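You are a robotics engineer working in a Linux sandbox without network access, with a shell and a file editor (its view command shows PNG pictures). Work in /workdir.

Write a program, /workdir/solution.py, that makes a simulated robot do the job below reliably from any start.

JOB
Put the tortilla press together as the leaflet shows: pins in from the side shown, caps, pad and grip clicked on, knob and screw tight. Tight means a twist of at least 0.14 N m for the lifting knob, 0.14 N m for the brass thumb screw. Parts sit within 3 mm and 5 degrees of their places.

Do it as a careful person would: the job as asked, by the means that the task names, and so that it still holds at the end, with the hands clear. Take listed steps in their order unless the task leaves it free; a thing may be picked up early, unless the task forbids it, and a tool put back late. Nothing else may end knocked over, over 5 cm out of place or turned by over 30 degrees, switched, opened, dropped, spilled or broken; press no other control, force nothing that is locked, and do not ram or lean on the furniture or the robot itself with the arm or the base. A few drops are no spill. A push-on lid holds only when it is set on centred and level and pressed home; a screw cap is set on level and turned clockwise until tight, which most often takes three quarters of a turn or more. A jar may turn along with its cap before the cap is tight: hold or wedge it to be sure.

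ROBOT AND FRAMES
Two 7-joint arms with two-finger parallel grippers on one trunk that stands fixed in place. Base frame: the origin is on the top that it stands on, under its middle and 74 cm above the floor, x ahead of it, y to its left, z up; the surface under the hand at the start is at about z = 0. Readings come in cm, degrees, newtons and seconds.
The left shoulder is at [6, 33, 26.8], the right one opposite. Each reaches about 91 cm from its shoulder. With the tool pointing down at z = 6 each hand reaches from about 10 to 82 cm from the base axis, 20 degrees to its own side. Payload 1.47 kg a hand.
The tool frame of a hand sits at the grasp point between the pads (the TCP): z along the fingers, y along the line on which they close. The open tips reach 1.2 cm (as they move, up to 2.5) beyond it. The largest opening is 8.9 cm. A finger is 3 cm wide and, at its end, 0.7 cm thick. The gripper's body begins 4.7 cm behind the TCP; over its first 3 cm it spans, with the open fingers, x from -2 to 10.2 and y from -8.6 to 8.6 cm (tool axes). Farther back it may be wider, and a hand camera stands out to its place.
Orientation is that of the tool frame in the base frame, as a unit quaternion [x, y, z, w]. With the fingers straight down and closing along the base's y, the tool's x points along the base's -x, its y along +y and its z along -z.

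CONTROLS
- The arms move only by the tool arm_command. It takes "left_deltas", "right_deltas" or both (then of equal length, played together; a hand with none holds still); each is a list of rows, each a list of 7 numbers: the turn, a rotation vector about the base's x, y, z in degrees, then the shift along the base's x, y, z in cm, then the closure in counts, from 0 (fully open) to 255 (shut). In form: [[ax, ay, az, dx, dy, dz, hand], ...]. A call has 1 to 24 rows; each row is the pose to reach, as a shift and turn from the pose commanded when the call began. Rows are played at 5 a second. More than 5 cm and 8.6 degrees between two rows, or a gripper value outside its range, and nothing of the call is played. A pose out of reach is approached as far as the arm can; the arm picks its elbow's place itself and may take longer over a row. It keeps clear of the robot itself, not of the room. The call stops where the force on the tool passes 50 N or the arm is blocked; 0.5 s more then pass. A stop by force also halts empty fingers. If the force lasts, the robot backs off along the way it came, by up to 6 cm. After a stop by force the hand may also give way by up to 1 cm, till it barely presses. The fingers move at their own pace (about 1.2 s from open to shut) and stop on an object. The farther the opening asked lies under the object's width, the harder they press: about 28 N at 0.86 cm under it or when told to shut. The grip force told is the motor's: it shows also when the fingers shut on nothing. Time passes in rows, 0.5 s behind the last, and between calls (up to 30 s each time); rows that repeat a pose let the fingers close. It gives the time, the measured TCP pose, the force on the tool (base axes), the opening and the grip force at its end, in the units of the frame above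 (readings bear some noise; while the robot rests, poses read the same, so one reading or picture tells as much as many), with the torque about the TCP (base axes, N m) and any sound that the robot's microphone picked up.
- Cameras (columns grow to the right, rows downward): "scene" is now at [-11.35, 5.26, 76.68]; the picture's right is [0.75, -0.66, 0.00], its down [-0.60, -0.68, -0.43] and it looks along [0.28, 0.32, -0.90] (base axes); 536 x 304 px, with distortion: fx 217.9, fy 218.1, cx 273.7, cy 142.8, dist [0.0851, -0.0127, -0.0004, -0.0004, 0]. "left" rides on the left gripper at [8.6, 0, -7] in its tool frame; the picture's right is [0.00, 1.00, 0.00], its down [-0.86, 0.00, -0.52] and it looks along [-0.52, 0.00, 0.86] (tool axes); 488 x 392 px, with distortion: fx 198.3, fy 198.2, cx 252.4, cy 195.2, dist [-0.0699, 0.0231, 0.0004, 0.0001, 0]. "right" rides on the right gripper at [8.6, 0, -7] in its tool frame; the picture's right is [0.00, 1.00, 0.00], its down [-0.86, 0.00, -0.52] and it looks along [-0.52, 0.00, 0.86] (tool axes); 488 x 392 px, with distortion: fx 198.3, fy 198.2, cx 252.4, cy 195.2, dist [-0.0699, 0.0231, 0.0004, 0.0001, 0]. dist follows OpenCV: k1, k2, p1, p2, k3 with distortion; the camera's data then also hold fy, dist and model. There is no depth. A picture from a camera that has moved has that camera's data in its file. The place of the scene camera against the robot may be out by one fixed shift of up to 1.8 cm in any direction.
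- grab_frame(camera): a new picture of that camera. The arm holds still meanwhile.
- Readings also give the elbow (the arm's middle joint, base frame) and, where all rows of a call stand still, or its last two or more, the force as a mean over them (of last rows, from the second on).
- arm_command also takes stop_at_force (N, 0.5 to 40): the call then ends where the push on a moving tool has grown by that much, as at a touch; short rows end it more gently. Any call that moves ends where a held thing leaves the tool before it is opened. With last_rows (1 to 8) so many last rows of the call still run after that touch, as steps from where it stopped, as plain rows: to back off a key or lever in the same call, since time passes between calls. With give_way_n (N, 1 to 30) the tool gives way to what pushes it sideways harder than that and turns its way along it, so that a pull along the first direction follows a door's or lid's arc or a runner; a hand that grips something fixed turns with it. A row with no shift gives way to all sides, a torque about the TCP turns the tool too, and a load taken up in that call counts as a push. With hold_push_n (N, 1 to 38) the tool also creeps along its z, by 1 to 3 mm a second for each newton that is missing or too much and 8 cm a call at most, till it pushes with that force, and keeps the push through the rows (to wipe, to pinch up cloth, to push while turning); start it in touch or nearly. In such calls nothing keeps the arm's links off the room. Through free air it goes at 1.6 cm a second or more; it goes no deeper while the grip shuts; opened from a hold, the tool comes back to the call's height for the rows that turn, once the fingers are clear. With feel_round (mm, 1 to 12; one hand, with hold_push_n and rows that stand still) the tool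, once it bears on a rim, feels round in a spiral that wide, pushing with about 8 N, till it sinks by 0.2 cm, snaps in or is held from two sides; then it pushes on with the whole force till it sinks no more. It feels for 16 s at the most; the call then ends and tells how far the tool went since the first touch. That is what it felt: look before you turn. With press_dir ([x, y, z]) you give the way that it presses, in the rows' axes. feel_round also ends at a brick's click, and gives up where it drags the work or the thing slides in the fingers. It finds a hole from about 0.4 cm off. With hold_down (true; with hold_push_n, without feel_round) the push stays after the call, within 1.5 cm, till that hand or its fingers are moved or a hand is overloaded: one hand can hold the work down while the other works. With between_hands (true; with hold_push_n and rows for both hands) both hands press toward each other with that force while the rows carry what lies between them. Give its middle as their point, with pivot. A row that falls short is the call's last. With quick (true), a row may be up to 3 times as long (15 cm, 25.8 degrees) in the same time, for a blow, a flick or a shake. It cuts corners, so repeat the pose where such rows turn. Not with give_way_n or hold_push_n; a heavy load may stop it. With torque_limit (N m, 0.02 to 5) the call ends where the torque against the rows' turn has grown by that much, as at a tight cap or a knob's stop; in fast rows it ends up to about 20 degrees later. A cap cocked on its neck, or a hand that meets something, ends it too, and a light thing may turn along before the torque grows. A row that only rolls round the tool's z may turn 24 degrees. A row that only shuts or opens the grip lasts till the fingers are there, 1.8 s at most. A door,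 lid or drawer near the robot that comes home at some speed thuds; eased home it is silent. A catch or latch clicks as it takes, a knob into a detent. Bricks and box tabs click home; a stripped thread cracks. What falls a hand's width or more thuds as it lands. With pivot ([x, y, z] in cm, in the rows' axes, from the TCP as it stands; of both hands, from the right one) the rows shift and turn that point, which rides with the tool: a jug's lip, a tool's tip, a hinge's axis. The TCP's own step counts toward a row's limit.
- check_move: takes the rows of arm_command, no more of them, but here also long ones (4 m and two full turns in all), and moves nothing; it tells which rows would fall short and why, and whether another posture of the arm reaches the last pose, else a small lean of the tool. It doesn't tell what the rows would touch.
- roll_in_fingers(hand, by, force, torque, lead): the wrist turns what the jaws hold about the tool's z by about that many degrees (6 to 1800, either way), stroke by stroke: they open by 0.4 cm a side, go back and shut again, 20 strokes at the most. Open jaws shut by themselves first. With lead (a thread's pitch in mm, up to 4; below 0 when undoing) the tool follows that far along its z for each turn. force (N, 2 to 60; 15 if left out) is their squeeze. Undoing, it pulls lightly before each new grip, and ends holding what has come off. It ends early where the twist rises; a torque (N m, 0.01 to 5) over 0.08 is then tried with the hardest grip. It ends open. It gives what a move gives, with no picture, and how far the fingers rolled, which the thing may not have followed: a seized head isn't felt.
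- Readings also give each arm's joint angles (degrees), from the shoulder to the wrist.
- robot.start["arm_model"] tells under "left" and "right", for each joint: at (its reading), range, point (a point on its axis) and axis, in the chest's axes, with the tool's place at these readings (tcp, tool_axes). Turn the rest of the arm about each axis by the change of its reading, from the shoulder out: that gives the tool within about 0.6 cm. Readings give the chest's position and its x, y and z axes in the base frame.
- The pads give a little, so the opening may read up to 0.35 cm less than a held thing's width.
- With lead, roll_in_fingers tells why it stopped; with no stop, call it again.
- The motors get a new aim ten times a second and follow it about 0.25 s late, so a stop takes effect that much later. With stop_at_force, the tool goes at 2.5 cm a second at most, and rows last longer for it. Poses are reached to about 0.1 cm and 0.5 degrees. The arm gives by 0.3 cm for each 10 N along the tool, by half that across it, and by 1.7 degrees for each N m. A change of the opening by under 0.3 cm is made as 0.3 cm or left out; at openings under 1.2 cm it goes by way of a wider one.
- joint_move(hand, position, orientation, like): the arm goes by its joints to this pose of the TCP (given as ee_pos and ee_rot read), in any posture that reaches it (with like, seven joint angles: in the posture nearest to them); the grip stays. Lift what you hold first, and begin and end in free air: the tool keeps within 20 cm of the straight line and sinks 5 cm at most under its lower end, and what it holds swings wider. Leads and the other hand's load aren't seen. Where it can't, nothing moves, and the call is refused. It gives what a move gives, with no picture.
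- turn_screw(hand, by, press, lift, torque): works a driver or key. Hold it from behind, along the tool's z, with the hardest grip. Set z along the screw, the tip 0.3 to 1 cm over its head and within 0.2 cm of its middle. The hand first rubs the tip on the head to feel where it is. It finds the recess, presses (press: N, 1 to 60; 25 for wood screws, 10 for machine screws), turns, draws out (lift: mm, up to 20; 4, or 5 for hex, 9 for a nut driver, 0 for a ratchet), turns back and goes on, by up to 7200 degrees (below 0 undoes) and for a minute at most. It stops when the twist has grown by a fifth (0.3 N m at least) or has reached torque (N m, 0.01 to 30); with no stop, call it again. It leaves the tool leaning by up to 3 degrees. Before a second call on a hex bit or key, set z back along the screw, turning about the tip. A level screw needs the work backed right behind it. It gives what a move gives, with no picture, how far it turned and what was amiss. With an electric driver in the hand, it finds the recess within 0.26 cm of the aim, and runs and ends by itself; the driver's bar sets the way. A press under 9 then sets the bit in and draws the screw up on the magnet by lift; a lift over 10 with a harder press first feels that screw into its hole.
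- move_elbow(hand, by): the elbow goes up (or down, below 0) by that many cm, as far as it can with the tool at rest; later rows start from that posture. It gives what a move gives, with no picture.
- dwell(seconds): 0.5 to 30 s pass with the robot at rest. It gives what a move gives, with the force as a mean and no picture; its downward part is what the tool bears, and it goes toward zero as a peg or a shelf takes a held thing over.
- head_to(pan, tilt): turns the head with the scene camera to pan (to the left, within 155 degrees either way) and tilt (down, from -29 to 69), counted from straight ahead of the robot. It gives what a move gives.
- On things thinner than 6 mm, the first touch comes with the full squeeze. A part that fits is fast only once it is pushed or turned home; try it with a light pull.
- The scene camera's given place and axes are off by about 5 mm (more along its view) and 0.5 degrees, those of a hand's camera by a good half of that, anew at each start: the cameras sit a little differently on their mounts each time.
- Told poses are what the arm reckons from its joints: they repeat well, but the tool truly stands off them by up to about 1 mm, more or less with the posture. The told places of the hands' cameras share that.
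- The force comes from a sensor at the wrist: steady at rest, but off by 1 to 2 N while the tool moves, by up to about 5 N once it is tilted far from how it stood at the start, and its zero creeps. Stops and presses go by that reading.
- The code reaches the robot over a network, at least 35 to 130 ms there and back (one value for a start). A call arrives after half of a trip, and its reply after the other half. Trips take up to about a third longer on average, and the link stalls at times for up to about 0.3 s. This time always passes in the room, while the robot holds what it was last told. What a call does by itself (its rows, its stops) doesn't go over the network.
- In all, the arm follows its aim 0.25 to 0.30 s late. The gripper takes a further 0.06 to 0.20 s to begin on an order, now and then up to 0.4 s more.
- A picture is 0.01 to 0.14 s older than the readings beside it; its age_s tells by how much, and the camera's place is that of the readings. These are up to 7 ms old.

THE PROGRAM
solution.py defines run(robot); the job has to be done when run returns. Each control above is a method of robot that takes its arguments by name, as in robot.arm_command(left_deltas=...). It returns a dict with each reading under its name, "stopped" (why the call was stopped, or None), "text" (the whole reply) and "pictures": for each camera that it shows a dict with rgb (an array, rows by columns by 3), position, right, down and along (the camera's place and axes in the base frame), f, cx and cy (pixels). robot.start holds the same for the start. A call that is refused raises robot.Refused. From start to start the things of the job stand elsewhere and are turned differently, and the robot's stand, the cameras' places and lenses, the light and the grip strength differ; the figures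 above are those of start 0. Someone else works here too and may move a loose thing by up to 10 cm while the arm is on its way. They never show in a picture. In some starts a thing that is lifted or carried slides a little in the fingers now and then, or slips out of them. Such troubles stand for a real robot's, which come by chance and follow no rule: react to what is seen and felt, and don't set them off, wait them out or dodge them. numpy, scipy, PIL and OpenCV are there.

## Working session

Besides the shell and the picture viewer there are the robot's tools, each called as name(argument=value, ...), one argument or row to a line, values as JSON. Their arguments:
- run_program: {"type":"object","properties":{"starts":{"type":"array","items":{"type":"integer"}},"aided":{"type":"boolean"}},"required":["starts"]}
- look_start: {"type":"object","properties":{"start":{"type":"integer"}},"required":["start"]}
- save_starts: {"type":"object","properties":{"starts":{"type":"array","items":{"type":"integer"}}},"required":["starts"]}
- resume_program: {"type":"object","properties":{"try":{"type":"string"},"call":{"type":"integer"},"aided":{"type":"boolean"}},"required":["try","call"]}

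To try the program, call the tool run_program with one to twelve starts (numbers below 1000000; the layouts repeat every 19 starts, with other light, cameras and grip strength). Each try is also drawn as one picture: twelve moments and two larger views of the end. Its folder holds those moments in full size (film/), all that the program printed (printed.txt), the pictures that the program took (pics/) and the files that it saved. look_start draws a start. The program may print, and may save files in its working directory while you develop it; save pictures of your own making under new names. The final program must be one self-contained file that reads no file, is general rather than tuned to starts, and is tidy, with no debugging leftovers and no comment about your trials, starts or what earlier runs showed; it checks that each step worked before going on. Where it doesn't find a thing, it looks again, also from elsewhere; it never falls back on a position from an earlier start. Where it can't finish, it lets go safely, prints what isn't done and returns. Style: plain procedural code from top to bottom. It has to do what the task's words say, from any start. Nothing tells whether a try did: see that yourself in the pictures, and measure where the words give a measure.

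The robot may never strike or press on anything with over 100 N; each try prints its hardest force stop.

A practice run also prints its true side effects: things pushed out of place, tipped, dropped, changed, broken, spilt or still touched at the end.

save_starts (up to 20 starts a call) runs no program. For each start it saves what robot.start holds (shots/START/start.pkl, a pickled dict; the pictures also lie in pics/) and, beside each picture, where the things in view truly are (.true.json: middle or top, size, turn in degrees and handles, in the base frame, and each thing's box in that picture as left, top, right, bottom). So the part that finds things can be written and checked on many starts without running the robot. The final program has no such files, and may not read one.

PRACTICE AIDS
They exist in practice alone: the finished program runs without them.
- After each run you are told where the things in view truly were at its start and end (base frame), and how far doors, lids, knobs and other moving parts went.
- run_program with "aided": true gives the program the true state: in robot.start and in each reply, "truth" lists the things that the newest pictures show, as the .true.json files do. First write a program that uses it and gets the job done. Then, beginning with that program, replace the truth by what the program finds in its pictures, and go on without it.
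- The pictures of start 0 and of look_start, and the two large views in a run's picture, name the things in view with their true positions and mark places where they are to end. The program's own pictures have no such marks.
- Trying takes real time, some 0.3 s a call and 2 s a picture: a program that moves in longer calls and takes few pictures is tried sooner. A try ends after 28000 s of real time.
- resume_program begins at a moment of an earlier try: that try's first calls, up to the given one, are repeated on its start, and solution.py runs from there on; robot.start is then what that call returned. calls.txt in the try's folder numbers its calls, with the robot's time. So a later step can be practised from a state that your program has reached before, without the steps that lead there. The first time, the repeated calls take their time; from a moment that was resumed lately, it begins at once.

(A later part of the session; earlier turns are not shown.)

View /workdir/v/a.png

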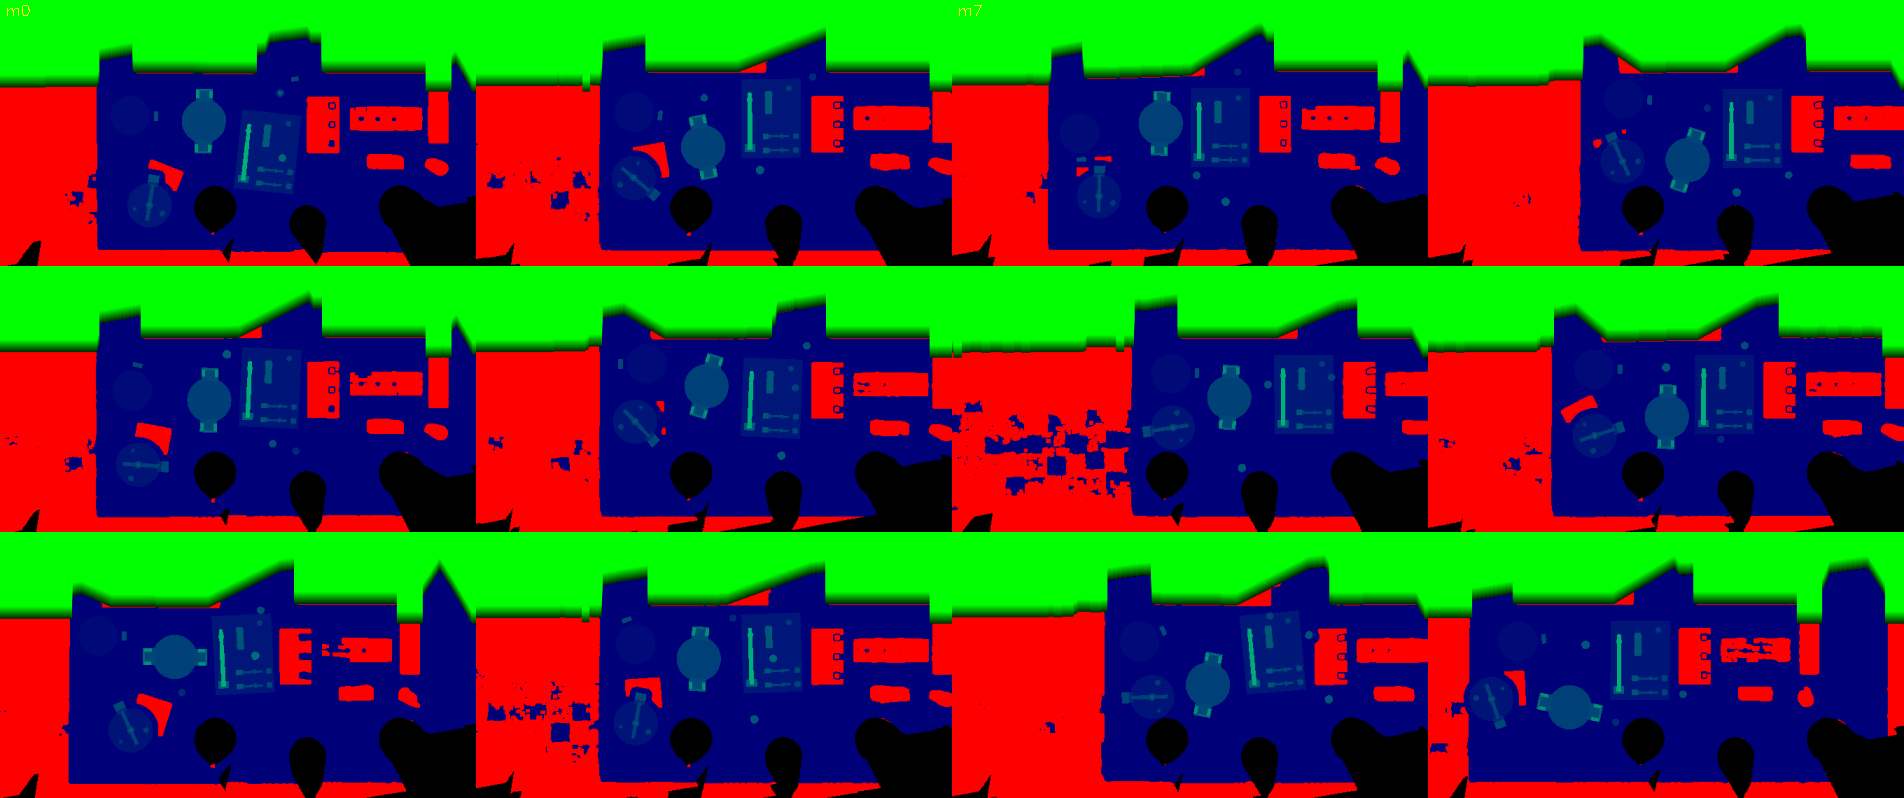

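```bash
cd /workdir && ls src dev && wc -l src/*
```

```text
dev:
cam.py
dimfit.py
e1.py
e10.py
e11.py
e12.py
e13.py
e14.py
e15.py
e16.py
e2.py
e3.py
e4.py
e5.py
e6.py
e7.py
e8.py
e9.py
f1.py
f2.py
f3.py
f4.py
f5.py
f6.py
f7.py
g1.py
g2.py
g3.py
g4.py
g5.py
g6.py
g7.py
g8.py
g9.py
kin.py
lay.py
lib0.py
logs.py
mk.sh
mont.py
mounts21.pkl
view.py
x.py

src:
a_head.py
b_shapes.py
c_parts.py
d_fit.py
e_fit.py
f_arms.py
g_find.py
h_room.py
i_plan.py
   68 src/a_head.py
   87 src/b_shapes.py
  143 src/c_parts.py
   63 src/d_fit.py
   92 src/e_fit.py
   68 src/f_arms.py
  195 src/g_find.py
  102 src/h_room.py
  190 src/i_plan.py
 1008 total
```

```bash
cd /workdir && cat src/a_head.py src/b_shapes.py src/c_parts.py
```

```text
"""Assembles the tortilla press in the order of its leaflet. Lengths are in cm, angles in degrees."""
import itertools

import cv2
import numpy as np
from scipy.spatial.transform import Rotation

X, Y, Z = np.eye(3)


# ---------------------------------------------------------------- geometry

def unit(v):
    v = np.asarray(v, float)
    return v / (np.linalg.norm(v, axis=-1, keepdims=True) + 1e-12)


def turn(axis, degrees):
    return Rotation.from_rotvec(unit(axis) * np.radians(degrees)).as_matrix()


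def frame(position=(0, 0, 0), axes=np.eye(3)):
    T = np.eye(4)
    T[:3, :3], T[:3, 3] = axes, position
    return T


def flat(x, y, yaw, z=0.0):
    return frame((x, y, z), turn(Z, yaw))


def at(T, points):
    return np.asarray(points, float) @ T[:3, :3].T + T[:3, 3]


def inverse(T):
    return frame(-T[:3, :3].T @ T[:3, 3], T[:3, :3].T)


def nudge(step):
    """The frame of a small shift (cm) and turn (radians)."""
    return frame(step[:3], Rotation.from_rotvec(step[3:]).as_matrix())


def heading(v):
    return float(np.degrees(np.arctan2(v[1], v[0])))


def wrap(degrees):
    return (degrees + 180.0) % 360.0 - 180.0


def angle(a, b):
    return float(np.degrees(np.arccos(np.clip(unit(a) @ unit(b), -1, 1))))


def rotation_between(A, B):
    return np.degrees(Rotation.from_matrix(B[:3, :3] @ A[:3, :3].T).as_rotvec())


def axes_about(z, x=None):
    """Axes with the given z, and x as near to the given one as it can be."""
    z = unit(z)
    x = np.eye(3)[np.argmin(abs(z))] if x is None else np.asarray(x, float)
    x = unit(x - z * (x @ z))
    return np.column_stack([x, np.cross(z, x), z])


# ---------------------------------------------------------------- shapes
# A part is a list of convex pieces. Each has sharp edges (points with their directions), planes that
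# bound it, for hiding what lies behind, and, if it is round, the data for its outline.

SPACING = 0.2


def line(a, b):
    a, b = np.array(a, float), np.array(b, float)
    n = max(2, int(np.linalg.norm(b - a) / SPACING + 0.37))
    return {"points": a + np.outer((np.arange(n) + 0.5) / n, b - a), "along": np.tile(unit(b - a), (n, 1))}


def ring(centre, normal, radius, first=0.0, last=360.0):
    u, v, _ = axes_about(normal).T
    n = int(np.clip(np.radians(last - first) * radius / SPACING + 0.37, 14, 150))
    t = np.radians(first + (last - first) * (np.arange(n) + 0.5) / n)[:, None]
    return {"points": np.array(centre, float) + radius * (np.cos(t) * u + np.sin(t) * v),
            "along": np.cos(t) * v - np.sin(t) * u}


def joined(edges, **more):
    return {"points": np.vstack([np.zeros((0, 3))] + [e["points"] for e in edges]),
            "along": np.vstack([np.zeros((0, 3))] + [e["along"] for e in edges]), **more}


def prism(section, x0, x1, edges=True):
    """A convex anticlockwise section in y and z, drawn out along x."""
    lines, planes = [], [[1, 0, 0, x1], [-1, 0, 0, -x0]]
    for a, b in zip(section, section[1:] + section[:1]):
        normal = unit([0, b[1] - a[1], a[0] - b[0]])
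        planes.append([*normal, normal[1:] @ a])
        lines += [line((x0, *a), (x1, *a)), line((x0, *a), (x0, *b)), line((x1, *a), (x1, *b))]
    corners = np.array([(x, *corner) for corner in section for x in (x0, x1)], float)
    return joined(lines if edges else [], planes=np.array(planes, float), corners=corners)


def block(x0, x1, y0, y1, z0, z1, edges=True):
    return prism([(y0, z0), (y1, z0), (y1, z1), (y0, z1)], min(x0, x1), max(x0, x1), edges)


def rod(a, b, ra, rb=None, ends=(True, True)):
    a, b, rb = np.array(a, float), np.array(b, float), ra if rb is None else rb
    u, v, w = axes_about(b - a).T
    sides = 32 if ra > 3 else 16
    t = np.linspace(0, 2 * np.pi, sides, endpoint=False)[:, None]
    out = np.cos(t) * u + np.sin(t) * v
    normals = unit(out + w * (ra - rb) / np.linalg.norm(b - a))
    planes = np.c_[normals, np.sum(normals * (a + out * ra * np.cos(np.pi / sides)), axis=1)]
    planes = np.vstack([planes, [*w, w @ b], [*-w, -w @ a]])
    rims = [ring(c, w, r) for c, r, wanted in zip((a, b), (ra, rb), ends) if wanted]
    return joined(rims, planes=planes, corners=np.vstack([a + ra * out, b + rb * out]), round=(a, b, ra, rb))


def upright(x, y, z0, z1, r0, r1=None, ends=(True, True)):
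    return rod((x, y, z0), (x, y, z1), r0, r1, ends)


def edges_from(part, eye):
    """The sharp edges of a part, and the outlines of its round pieces as seen from the eye."""
    edges = list(part)
    for piece in part:
        if "round" in piece:
            a, b, ra, rb = piece["round"]
            u, v, w = axes_about(b - a, eye - a).T
            lean = (ra - rb) / np.linalg.norm(b - a)
            c = np.clip((ra - lean * (eye - a) @ w) / max((eye - a) @ u, 1e-6), -1, 1)
            for side in (-1, 1):
                out = c * u + side * np.sqrt(1 - c * c) * v
                edges.append(line(a + ra * out, b + rb * out))
    edges = joined(edges)
    return edges["points"], edges["along"]


def hidden_by(part, eye, points):
    hidden = np.zeros(len(points), bool)
    for piece in part:
        if "planes" in piece:
            normals, limits = piece["planes"][:, :3], piece["planes"][:, 3] - 0.025
            rate = (eye - points) @ normals.T
            cut = (limits - points @ normals.T) / np.where(abs(rate) < 1e-9, 1e-9, rate)
            enter = np.where(rate <= -1e-9, cut, 0).max(axis=1)
            leave = np.where(rate > -1e-9, cut, 1).min(axis=1)
            hidden |= np.maximum(enter, 0) < leave
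    return hidden


# ---------------------------------------------------------------- the parts
# The press has its origin under the middle of the base; y points to the plate's hinge, x to the liner's tab.
# Round parts have their origin at the end that goes on first, and z pointing away from it.

HINGE_Y, HINGE_Z, LUG_X = 9.6, 3.6, 2.9
BOARD_TOP = 0.8
OPEN_GAP = 8.9


def base_shape():
    part = [upright(0, 0, 0.5, 2.15, 7.8, ends=(True, False)), ring((0, 0, 2.56), Z, 7.8, 14, 346),
            ring((0, 0, 2.56), Z, 7.13, 14, 346)]
    for end in (-1, 1):
        top, half = (3.33, LUG_X) if end > 0 else (3.44, 2.73)
        part += [block(-LUG_X, LUG_X, *sorted((end * 7.0, end * 11.4)), 0.5, 2.4, edges=False),
                 block(-LUG_X, LUG_X, *sorted((end * 10.85, end * 11.4)), 2.3, 3.33, edges=False),
                 line((-half, end * 11.4, top), (half, end * 11.4, top)),
                 line((-half, end * 10.85, top), (half, end * 10.85, top)),
                 line((-LUG_X, end * 11.4, 0.5), (LUG_X, end * 11.4, 0.5))]
        for side in (-1, 1):
            inner, outer, y = side * 1.89, side * 2.89, end * HINGE_Y
            part += [line((side * half, end * 11.4, top), (side * half, end * 10.85, top)),
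                     line((outer, end * 11.4, 0.5), (outer, end * 11.4, 3.33)),
                     line((outer, end * 7.3, 0.5), (outer, end * 11.4, 0.5)),
                     line((outer, end * 7.3, 2.4), (outer, end * 8.4, 2.4)),
                     line((outer, end * 8.4, 2.4), (inner, end * 8.4, 2.4)),
                     rod((inner, y, HINGE_Z), (outer, y, HINGE_Z), 1.18, ends=(False, False)),
                     block(inner, outer, y - 1.18, y + 1.18, 2.3, HINGE_Z, edges=False)]
            for x in (inner, outer):
                part += [ring((x, y, HINGE_Z), X, 1.18, 0, 180), ring((x, y, HINGE_Z), X, 0.44),
                         line((x, end * 8.42, 2.4), (x, end * 8.42, HINGE_Z))]
    return part


def board_shape():
    part = [block(-10.5, 10.5, -14, 14, 0, BOARD_TOP), block(-8.4, -6.7, 6.2, 7.2, BOARD_TOP, 5.2, edges=False),
            upright(6.4, 10.8, BOARD_TOP, 2.05, 0.9, ends=(False, True))]
    part += [block(x - 0.3, x + 0.3, y - 0.7, y + 0.7, BOARD_TOP, 2.1, edges=False) for x in (-0.55, 3.8) for y in (-11.42, -6.42)]
    part += [block(8.5, 8.95, y - 0.1, y + 0.1, BOARD_TOP, 1.8, edges=False) for y in (-12.42, -10.42, -7.42, -5.42)]
    return part + [block(x - 0.1, x + 0.1, y - 0.3, y + 0.3, BOARD_TOP, 1.8, edges=False) for x in (-2.15, 0.45) for y in (3.1, 8.4)]


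def barrel(y, z):
    return [rod((-1.8, y, z), (1.8, y, z), 1.19), ring((-1.8, y, z), X, 0.43), ring((1.8, y, z), X, 0.43)]


def bore(z, radius):
    return ring((0, 0, z), Z, radius)


SHAPES = {
    "base": base_shape(),
    "liner": [upright(0, 0, 0, 0.35, 7.0, ends=(False, False)), ring((0, 0, 0.35), Z, 7.0, 13.5, 346.5),
              line((6.85, 1.6, 0.35), (8.6, 1.6, 0.35)), line((6.85, -1.6, 0.35), (8.6, -1.6, 0.35)),
              block(8.62, 9.98, -1.6, 1.6, 0, 2.4)],
    "plate": [upright(0, 0, 0, 0.58, 7.8, ends=(False, True)), block(-0.55, 0.55, -5.45, 7.4, 0.55, 2.07),
              upright(0, 0, 0.58, 2.16, 1.2), upright(0, 0, 2.16, 3.05, 0.37),
              upright(-5, -2.2, 0.58, 1.12, 0.79), upright(-5, -2.2, 1.12, 2.26, 0.24),
              upright(5, -2.2, 0.58, 1.85, 0.9), ring((5, -2.2, 1.85), Z, 0.3),
              block(-1.8, 1.8, 7.0, 9.2, 0.2, 1.28)] + barrel(HINGE_Y, 1.1),
    "lever": [prism([(2.37, 2.62), (12.5, 2.62), (12.5, 3.87), (1.13, 3.87)], -0.68, 0.68),
              prism([(-0.45, 0.8), (1.03, 0.8), (2.37, 2.62), (1.13, 3.87)], -0.68, 0.68),
              rod((0, 12.5, 3.25), (0, 19.36, 3.25), 0.59, ends=(False, False)),
              rod((0, 19.36, 3.25), (0, 19.65, 3.25), 0.59, 0.4, ends=(False, True))] + barrel(0, 0),
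    "pin": [upright(0, 0, 0, 0.35, 0.08, 0.27, ends=(True, False)), upright(0, 0, 0.35, 7.3, 0.27, ends=(False, False)),
            upright(0, 0, 7.3, 9.1, 0.78)],
    "cap": [upright(0, 0, 0, 1.78, 0.79), bore(0, 0.36)],
    "grip": [upright(0, 0, 0, 7.5, 1.09), upright(0, 0, 7.5, 7.8, 1.09, 0.82, ends=(False, True)), bore(0, 0.73)],
    "pad": [upright(0, 0, 0, 1.27, 1.2), upright(0, 0, 1.27, 1.4, 1.2, 1.05, ends=(False, False)), bore(0, 0.45)],
    "knob": [upright(0, 0, 0, 1.6, 0.78), upright(0, 0, 1.6, 2.6, 1.39),
             upright(0, 0, 2.6, 2.9, 1.39, 1.1, ends=(False, True)), bore(0, 0.3)],
    "screw": [upright(0, 0, 0, 1.0, 0.27), upright(0, 0, 1.0, 1.5, 0.6), upright(0, 0, 1.5, 2.62, 1.25)],
    "board": board_shape(),
}
CORNERS = {kind: np.vstack([piece["corners"] for piece in part if "corners" in piece]) for kind, part in SHAPES.items()}
MIDDLE = {kind: (points.min(axis=0) + points.max(axis=0)) / 2 for kind, points in CORNERS.items()}
COLOUR = {"base": "red", "board": "brown", "liner": "white", "plate": "metal", "lever": "metal", "pin": "metal",
          "cap": "blue", "grip": "dark", "pad": "white", "knob": "dark", "screw": "gold"}
# The tilts of the axis at which a round part can lie at rest.
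RESTS = {"pin": (85.5,), "cap": (90, 0, 180), "grip": (90,), "pad": (0, 180, 90), "knob": (0, 180, 90, 69),
         "screw": (0, 180, 90, 57)}

# Each part's place in the press: the part that bears it, and its frame there.
SEATS = {
    "liner": ("base", frame((0, 0, 2.2))),
    "plate": ("base", frame((0, 0, 2.55))),
    "back pin": ("base", frame((4.3, HINGE_Y, HINGE_Z), axes_about(-X, Z))),
    "back cap": ("base", frame((3.05, HINGE_Y, HINGE_Z), axes_about(X, Z))),
    "pad": ("plate", frame((0, 0, 2.16))),
    "knob": ("plate", frame((-5, -2.2, 1.12))),
    "screw": ("plate", frame((5, -2.2, 0.85))),
    "lever": ("base", frame((0, -HINGE_Y, HINGE_Z))),
    "front pin": ("base", frame((4.3, -HINGE_Y, HINGE_Z), axes_about(-X, Z))),
    "front cap": ("base", frame((3.05, -HINGE_Y, HINGE_Z), axes_about(X, Z))),
    "grip": ("lever", frame((0, 12.45, 3.25), axes_about(Y, Z))),
}
# The cradles of the parts board.
CRADLES = {
    "lever": frame((-7.55, -10.5, 2.0)),
    "grip": frame((-0.85, 1.8, 1.9), axes_about(Y, Z)),
    "back pin": frame((6.35, -6.42, 2.1), axes_about(-X, Z)),
    "front pin": frame((6.35, -11.42, 2.1), axes_about(-X, Z)),
    "back cap": frame((7.95, -6.42, 1.6), axes_about(X, Z)),
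    "front cap": frame((7.95, -11.42, 1.6), axes_about(X, Z)),
}


def kind_of(name):
    return name.split()[-1]


def shape_of(name):
    return SHAPES[kind_of(name)]


def middle_of(name, T):
    return at(T, MIDDLE[kind_of(name)])


def resting(name, middle, yaw, tilt=0.0, floor=0.0):
    """The frame of a part that lies on a floor with its middle over a point."""
    kind, R = kind_of(name), turn(Z, yaw) @ turn(Y, tilt)
    lowest = 0.0 if kind == "base" else (CORNERS[kind] @ R[2]).min()
    return frame((*(np.asarray(middle)[:2] - (R @ MIDDLE[kind])[:2]), floor - lowest), R)


def tip_reach(opening):
    """How far the finger tips reach beyond the tool's origin."""
    return np.sqrt(5.5 ** 2 - (3.55 - (OPEN_GAP - opening) / 2) ** 2) - 3.0


def finger_shapes(opening):
    """The pads, with their edges, and the rest of the gripper as far as it hides things."""
    tip, part = tip_reach(opening), []
    for side in (-1, 1):
        y = side * opening / 2
        part += [block(-1.5, 1.5, *sorted((y, y + side * 0.72)), tip - 3.7, tip),
                 block(-1.2, 1.2, *sorted((y + side * 0.3, y + side * 1.4)), tip - 5.0, tip - 1.6, edges=False),
                 block(-1.8, 1.8, *sorted((y + side * 0.1, y + side * 2.2)), -5.0, tip - 3.4, edges=False),
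                 block(-1.8, 1.8, *sorted((y + side * 0.5, y + side * 5.0)), -7.0, -2.9, edges=False)]
    return part + [block(-2.3, 2.3, -5.5, 5.5, -8, -4.5, edges=False)]
```

```bash
cd /workdir && cat src/d_fit.py src/e_fit.py src/f_arms.py
```

```text
# ---------------------------------------------------------------- cameras

MOUNT = {"left": np.eye(4), "right": np.eye(4)}


def make_view(picture, camera, tool_frame, opening, robot_parts):
    told = np.column_stack([picture["right"], picture["down"], picture["along"]])
    return {"camera": camera, "told": frame(picture["position"], Rotation.from_matrix(told).as_matrix()),
            "rgb": picture["rgb"], "soft": cv2.GaussianBlur(picture["rgb"].astype(np.float32), (0, 0), 0.7),
            "focal": np.array([picture["f"], picture.get("fy", picture["f"])]),
            "centre": np.array([picture["cx"], picture["cy"]]),
            "dist": np.array(picture.get("dist", np.zeros(5)), float),
            "hand": (finger_shapes(opening), tool_frame), "gap": opening, "robot": robot_parts}


def eye_of(view):
    return view["told"] @ MOUNT[view["camera"]]


def pixels(view, local):
    """Where points that are given in the camera's axes show in its picture."""
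    k1, k2, p1, p2, k3 = view["dist"]
    depth = np.maximum(local[..., 2], 0.05)
    x, y = np.clip(local[..., 0] / depth, -2, 2), np.clip(local[..., 1] / depth, -2, 2)
    r = x * x + y * y
    radial = 1 + r * (k1 + r * (k2 + r * k3))
    bent = np.stack([x * radial + 2 * p1 * x * y + p2 * (r + 2 * x * x),
                     y * radial + 2 * p2 * x * y + p1 * (r + 2 * y * y)], axis=-1)
    return view["centre"] + view["focal"] * bent


def project(view, points):
    return pixels(view, at(inverse(eye_of(view)), points))


def sample(image, uv):
    uv = np.asarray(uv, np.float32)
    rows = uv.reshape(-1, uv.shape[-2], 2)
    values = cv2.remap(image, rows, None, cv2.INTER_LINEAR, borderMode=cv2.BORDER_REPLICATE)
    return values.reshape(uv.shape[:-1] + image.shape[2:])


def in_picture(view, uv, margin=3):
    height, width = view["rgb"].shape[:2]
    return (uv[..., 0] > margin) & (uv[..., 0] < width - 1 - margin) & (uv[..., 1] > margin) & (uv[..., 1] < height - 1 - margin)


def edge_offsets(view, uv, normals, reach):
    """Offset along each normal to the likeliest colour edge within reach (pixels), and that edge's strength."""
    steps = np.arange(-reach - 1.5, reach + 1.51, 0.5)
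    across = uv[:, None] + steps[:, None] * normals[:, None]
    along = (normals[:, ::-1] * [1, -1])[:, None]
    profile = sum(sample(view["soft"], across + k * along) for k in (-1.0, 0.0, 1.0)) / 3
    level = (profile[:, 2:] + profile[:, :-2]).mean(axis=2) / 2
    slope = np.linalg.norm(profile[:, 2:] - profile[:, :-2], axis=2) / np.sqrt(level + 25) * 10
    before, middle, after = slope[:, :-2], slope[:, 1:-1], slope[:, 2:]
    where = steps[2:-2] + 0.25 * (after - before) / np.maximum(2 * middle - before - after, 1e-6)
    worth = np.minimum(middle, 30) * np.exp(-1.5 * (where / (reach + 0.5)) ** 2) * ((middle >= before) & (middle > after))
    rows, best = np.arange(len(uv)), worth.argmax(axis=1)
    found = worth[rows, best] > 0
    return np.where(found, where[rows, best], 0.0), np.where(found, middle[rows, best], 0.0)


# ---------------------------------------------------------------- fitting shapes to pictures

# How freely a fit may shift (cm) and turn (radians) a part, along and about the axes of its pivot.
ON_FLOOR = np.array([1.0, 1.0, 0.03, 0.003, 0.003, 0.2])
IN_JAWS = np.array([0.3, 0.03, 0.3, 0.005, 0.1, 0.005])


def seen_edges(view, part, T, others=()):
    """The edge points of a part at T that a view shows: in the part's axes, in pixels, and their normals there."""
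    eye = eye_of(view)
    local = inverse(eye) @ T
    origin = at(inverse(T), eye[:3, 3])
    points, along = edges_from(part, origin)
    keep = in_picture(view, pixels(view, at(local, points))) & (at(local, points)[:, 2] > 2)
    points, along = points[keep], along[keep]
    for other, place in [(part, T), view["hand"], *others]:
        keep = ~hidden_by(other, at(inverse(place), eye[:3, 3]), at(inverse(place) @ T, points))
        points, along = points[keep], along[keep]
    uv = pixels(view, at(local, points))
    direction = pixels(view, at(local, points + 0.01 * along)) - uv
    return points, uv, unit(direction)[:, ::-1] * [1, -1]


def slopes(view, local, points, uv, normals):
    """How the points move along their normals for each small shift and turn of their frame."""
    moved = [pixels(view, at(local @ nudge(step), points)) for step in np.eye(6) * 1e-4]
    return np.column_stack([np.sum((m - uv) * normals, axis=1) for m in moved]) / 1e-4


def edge_weights(offsets, strengths, reach):
    return np.clip((strengths - 2.5) / 10, 0, 1) / (1 + (offsets / (0.3 * reach)) ** 2)


def fit(name, T, views, freedom=ON_FLOOR, pivot=None, others=(), held=False, reaches=(8, 6, 4, 3, 2, 1.5)):
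    """Moves a part's frame till its edges lie on those of the pictures. Gives the frame and the share that do.

    For a held part, the frame and the pivot are given in the tool's axes."""
    pivot = frame(middle_of(name, T)) if pivot is None else pivot
    total, share = np.zeros(6), 0.0
    for reach in reaches:
        H, g, met = np.diag(1 / freedom ** 2), -total / freedom ** 2, []
        for view in views:
            carrier = view["hand"][1] if held else np.eye(4)
            points, uv, normals = seen_edges(view, shape_of(name), carrier @ T, others)
            if len(points) < 6:
                continue
            offsets, strengths = edge_offsets(view, uv, normals, reach)
            J = slopes(view, inverse(eye_of(view)) @ carrier @ pivot, at(inverse(pivot) @ T, points), uv, normals)
            weights = edge_weights(offsets, strengths, reach) * 0.5
            H, g = H + J.T @ (J * weights[:, None]), g + J.T @ (weights * offsets)
            met.append((abs(offsets) < 1.1) & (strengths > 4))
        if not met:
            return T, 0.0
        step = np.linalg.solve(H, g)
        T, total, share = pivot @ nudge(step) @ inverse(pivot) @ T, total + step, float(np.concatenate(met).mean())
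    return T, share


def finger_edges(opening):
    """Points and directions of those edges of the fingers that stand out against the room."""
    tip, y, edges = tip_reach(opening) - 0.208, opening / 2 + 0.018, []
    ends = [((-1.2, y, tip + 0.096), (1.2, y, tip + 0.096)), ((-1.514, y, tip - 3.3), (-1.514, y, tip - 0.4)),
            ((1.5, y + 0.3, tip), (1.5, y + 0.6, tip)), ((1.5, y + 0.679, tip - 1.3), (1.5, y + 0.679, tip - 0.2))]
    if opening < 6:
        ends += [((1.2, y + 1.182, tip - 3.0), (1.2, y + 1.182, tip - 2.1)),
                 ((1.2, y + 0.95, tip - 1.461), (1.2, y + 1.1, tip - 1.461))]
    for mirror in ([1, 1, 1], [1, -1, 1]):
        edges += [line(np.multiply(a, mirror), np.multiply(b, mirror)) for a, b in ends]
    return joined(edges)


def fit_mount(views):
    """How the camera sits off its told place, from the hand's own fingers. Gives that and the share of edges met."""
    spread, best = np.array([0.2, 0.2, 0.27, 0.004, 0.004, 0.004]), (np.eye(4), 0.0)
    for start in [np.zeros(3), *(0.3 * np.eye(3)), *(-0.3 * np.eye(3))]:
        error = np.r_[start, 0, 0, 0]
        for reach in (8, 6, 4, 3, 2, 1.5, 1.5):
            H, g, met = np.diag(1 / spread ** 2), -error / spread ** 2, []
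            for view in views:
                local, edges = inverse(view["told"] @ nudge(error)) @ view["hand"][1], finger_edges(view["gap"])
                points = at(local, edges["points"])
                uv = pixels(view, points)
                normals = unit(pixels(view, at(local, edges["points"] + 0.01 * edges["along"])) - uv)[:, ::-1] * [1, -1]
                offsets, strengths = edge_offsets(view, uv, normals, reach)
                J, weights = -slopes(view, np.eye(4), points, uv, normals), 2 * edge_weights(offsets, strengths, reach)
                H, g = H + J.T @ (J * weights[:, None]), g + J.T @ (weights * offsets)
                met.append(np.exp(-(offsets / 0.7) ** 2) * (strengths > 4))
            error = error + np.linalg.solve(H, g)
        best = max(best, (nudge(error), np.concatenate(met).mean()), key=lambda result: result[1])
    return best


# ---------------------------------------------------------------- the arms' geometry

HANDS = ("left", "right")
OTHER = {"left": "right", "right": "left"}
SHOULDER = {"left": np.array([6.0, 33.0, 26.8]), "right": np.array([6.0, -33.0, 26.8])}
LINKS = np.array([[0, 0, 0], [0, 0, 0], [0, 0, 29.3], [5.25, 0, 0], [-7.75, 0, 34.25], [0, 0, 0], [-7.6, 0, 9.7]])
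JOINT_LOW = np.array([-171, -112, -171, 1, -171, -91, -171.0])
JOINT_HIGH = np.array([171, 114, 171, 178.5, 171, 174, 171.0])


def chain(hand, joints):
    """For rows of joint angles: the tool's frames, and the place and axis of each joint."""
    side = -1.0 if hand == "left" else 1.0
    R, p, places, axes = np.tile(np.eye(3), (len(joints), 1, 1)), SHOULDER[hand], [], []
    for i, angles in enumerate(np.radians(joints).T):
        p, axis = p + R @ LINKS[i], Y if i % 2 else Z * side
        places.append(p)
        axes.append(R @ axis)
        R = R @ Rotation.from_rotvec(np.outer(angles, axis)).as_matrix()
    tools = np.tile(np.eye(4), (len(joints), 1, 1))
    tools[:, :3, :3], tools[:, :3, 3] = R * [-1, -1, 1], p + R[:, :, 2] * 15.0
    return tools, np.stack(places, axis=1), np.stack(axes, axis=1)


def postures(hand, tools):
    """Joint angles, with the elbow up, for each of some tool frames; and which of the frames they reach."""
    side = -1.0 if hand == "left" else 1.0
    wrist = tools[:, :3, 3] - tools[:, :3, 2] * 24.7 - SHOULDER[hand]
    q = np.tile([0, -10, 0, 120, 0, 70, 0.0], (len(tools), 1))
    q[:, 0] = side * np.degrees(np.arctan2(wrist[:, 1], wrist[:, 0]))
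    rest = chain(hand, q)[0][:, :3, :3].transpose(0, 2, 1) @ tools[:, :3, :3]
    q[:, 6] = side * np.degrees(np.arctan2(rest[:, 1, 0] - rest[:, 0, 1], rest[:, 0, 0] + rest[:, 1, 1]))
    for count in range(32):
        reached, places, axes = chain(hand, q)
        turns = Rotation.from_matrix(tools[:, :3, :3] @ reached[:, :3, :3].transpose(0, 2, 1)).as_rotvec()
        error = np.c_[tools[:, :3, 3] - reached[:, :3, 3], 20 * turns]
        J = np.concatenate([np.cross(axes, reached[:, None, :3, 3] - places), 20 * axes], axis=2)
        if count > 20:
            J *= ((q > JOINT_LOW) & (q < JOINT_HIGH))[:, :, None]
        solver = J @ np.linalg.inv(J.transpose(0, 2, 1) @ J + 0.3 * np.eye(6))
        step = np.degrees(solver @ error[:, :, None])
        if count < 18:
            step += (np.eye(7) - solver @ J.transpose(0, 2, 1)) @ (q * [0, 0, -0.5, 0, -0.1, 0, 0])[:, :, None]
        q = q + step[:, :, 0] / np.maximum(1, abs(step).max(axis=1) / 20)
        q[:, 6] = wrap(q[:, 6])
        q = np.clip(q, JOINT_LOW, JOINT_HIGH)
    return q, np.linalg.norm(error, axis=1) < 0.05


def pointing_down(position, yaw, lean=0.0):
    """The tool pointing down with its camera towards yaw, its tip swung away from that side by lean."""
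    return frame(position, turn(Z, yaw) @ turn(Y, lean) @ np.diag([1.0, -1.0, -1.0]))


def robot_shapes(joints, viewer):
    """The trunk and the arms, roughly, as they may show in the picture of one hand's camera."""
    part = [upright(0, 0, 0, 8, 5.8), rod((0, 0, 8), (-3, 0, 25), 4.5), rod((-3, 0, 25), (-6, 0, 45), 4.5)]
    for hand in HANDS:
        tools, places, _ = chain(hand, np.array([joints[hand]], float))
        foot, links = SHOULDER[hand] * [1, 1, 0], places[0]
        bones = [(foot, links[1], 5.6), (links[1], links[2], 8), (links[3], links[4], 6.5)]
        if hand != viewer:
            bones.append((links[5], tools[0, :3, 3], 11))
        part.append(upright(foot[0], foot[1], 0, 1.5, 6.8))
        part += [rod(a + (b - a) * k / 4, a + (b - a) * (k + 1) / 4, r) for a, b, r in bones for k in range(4)]
    return part
```

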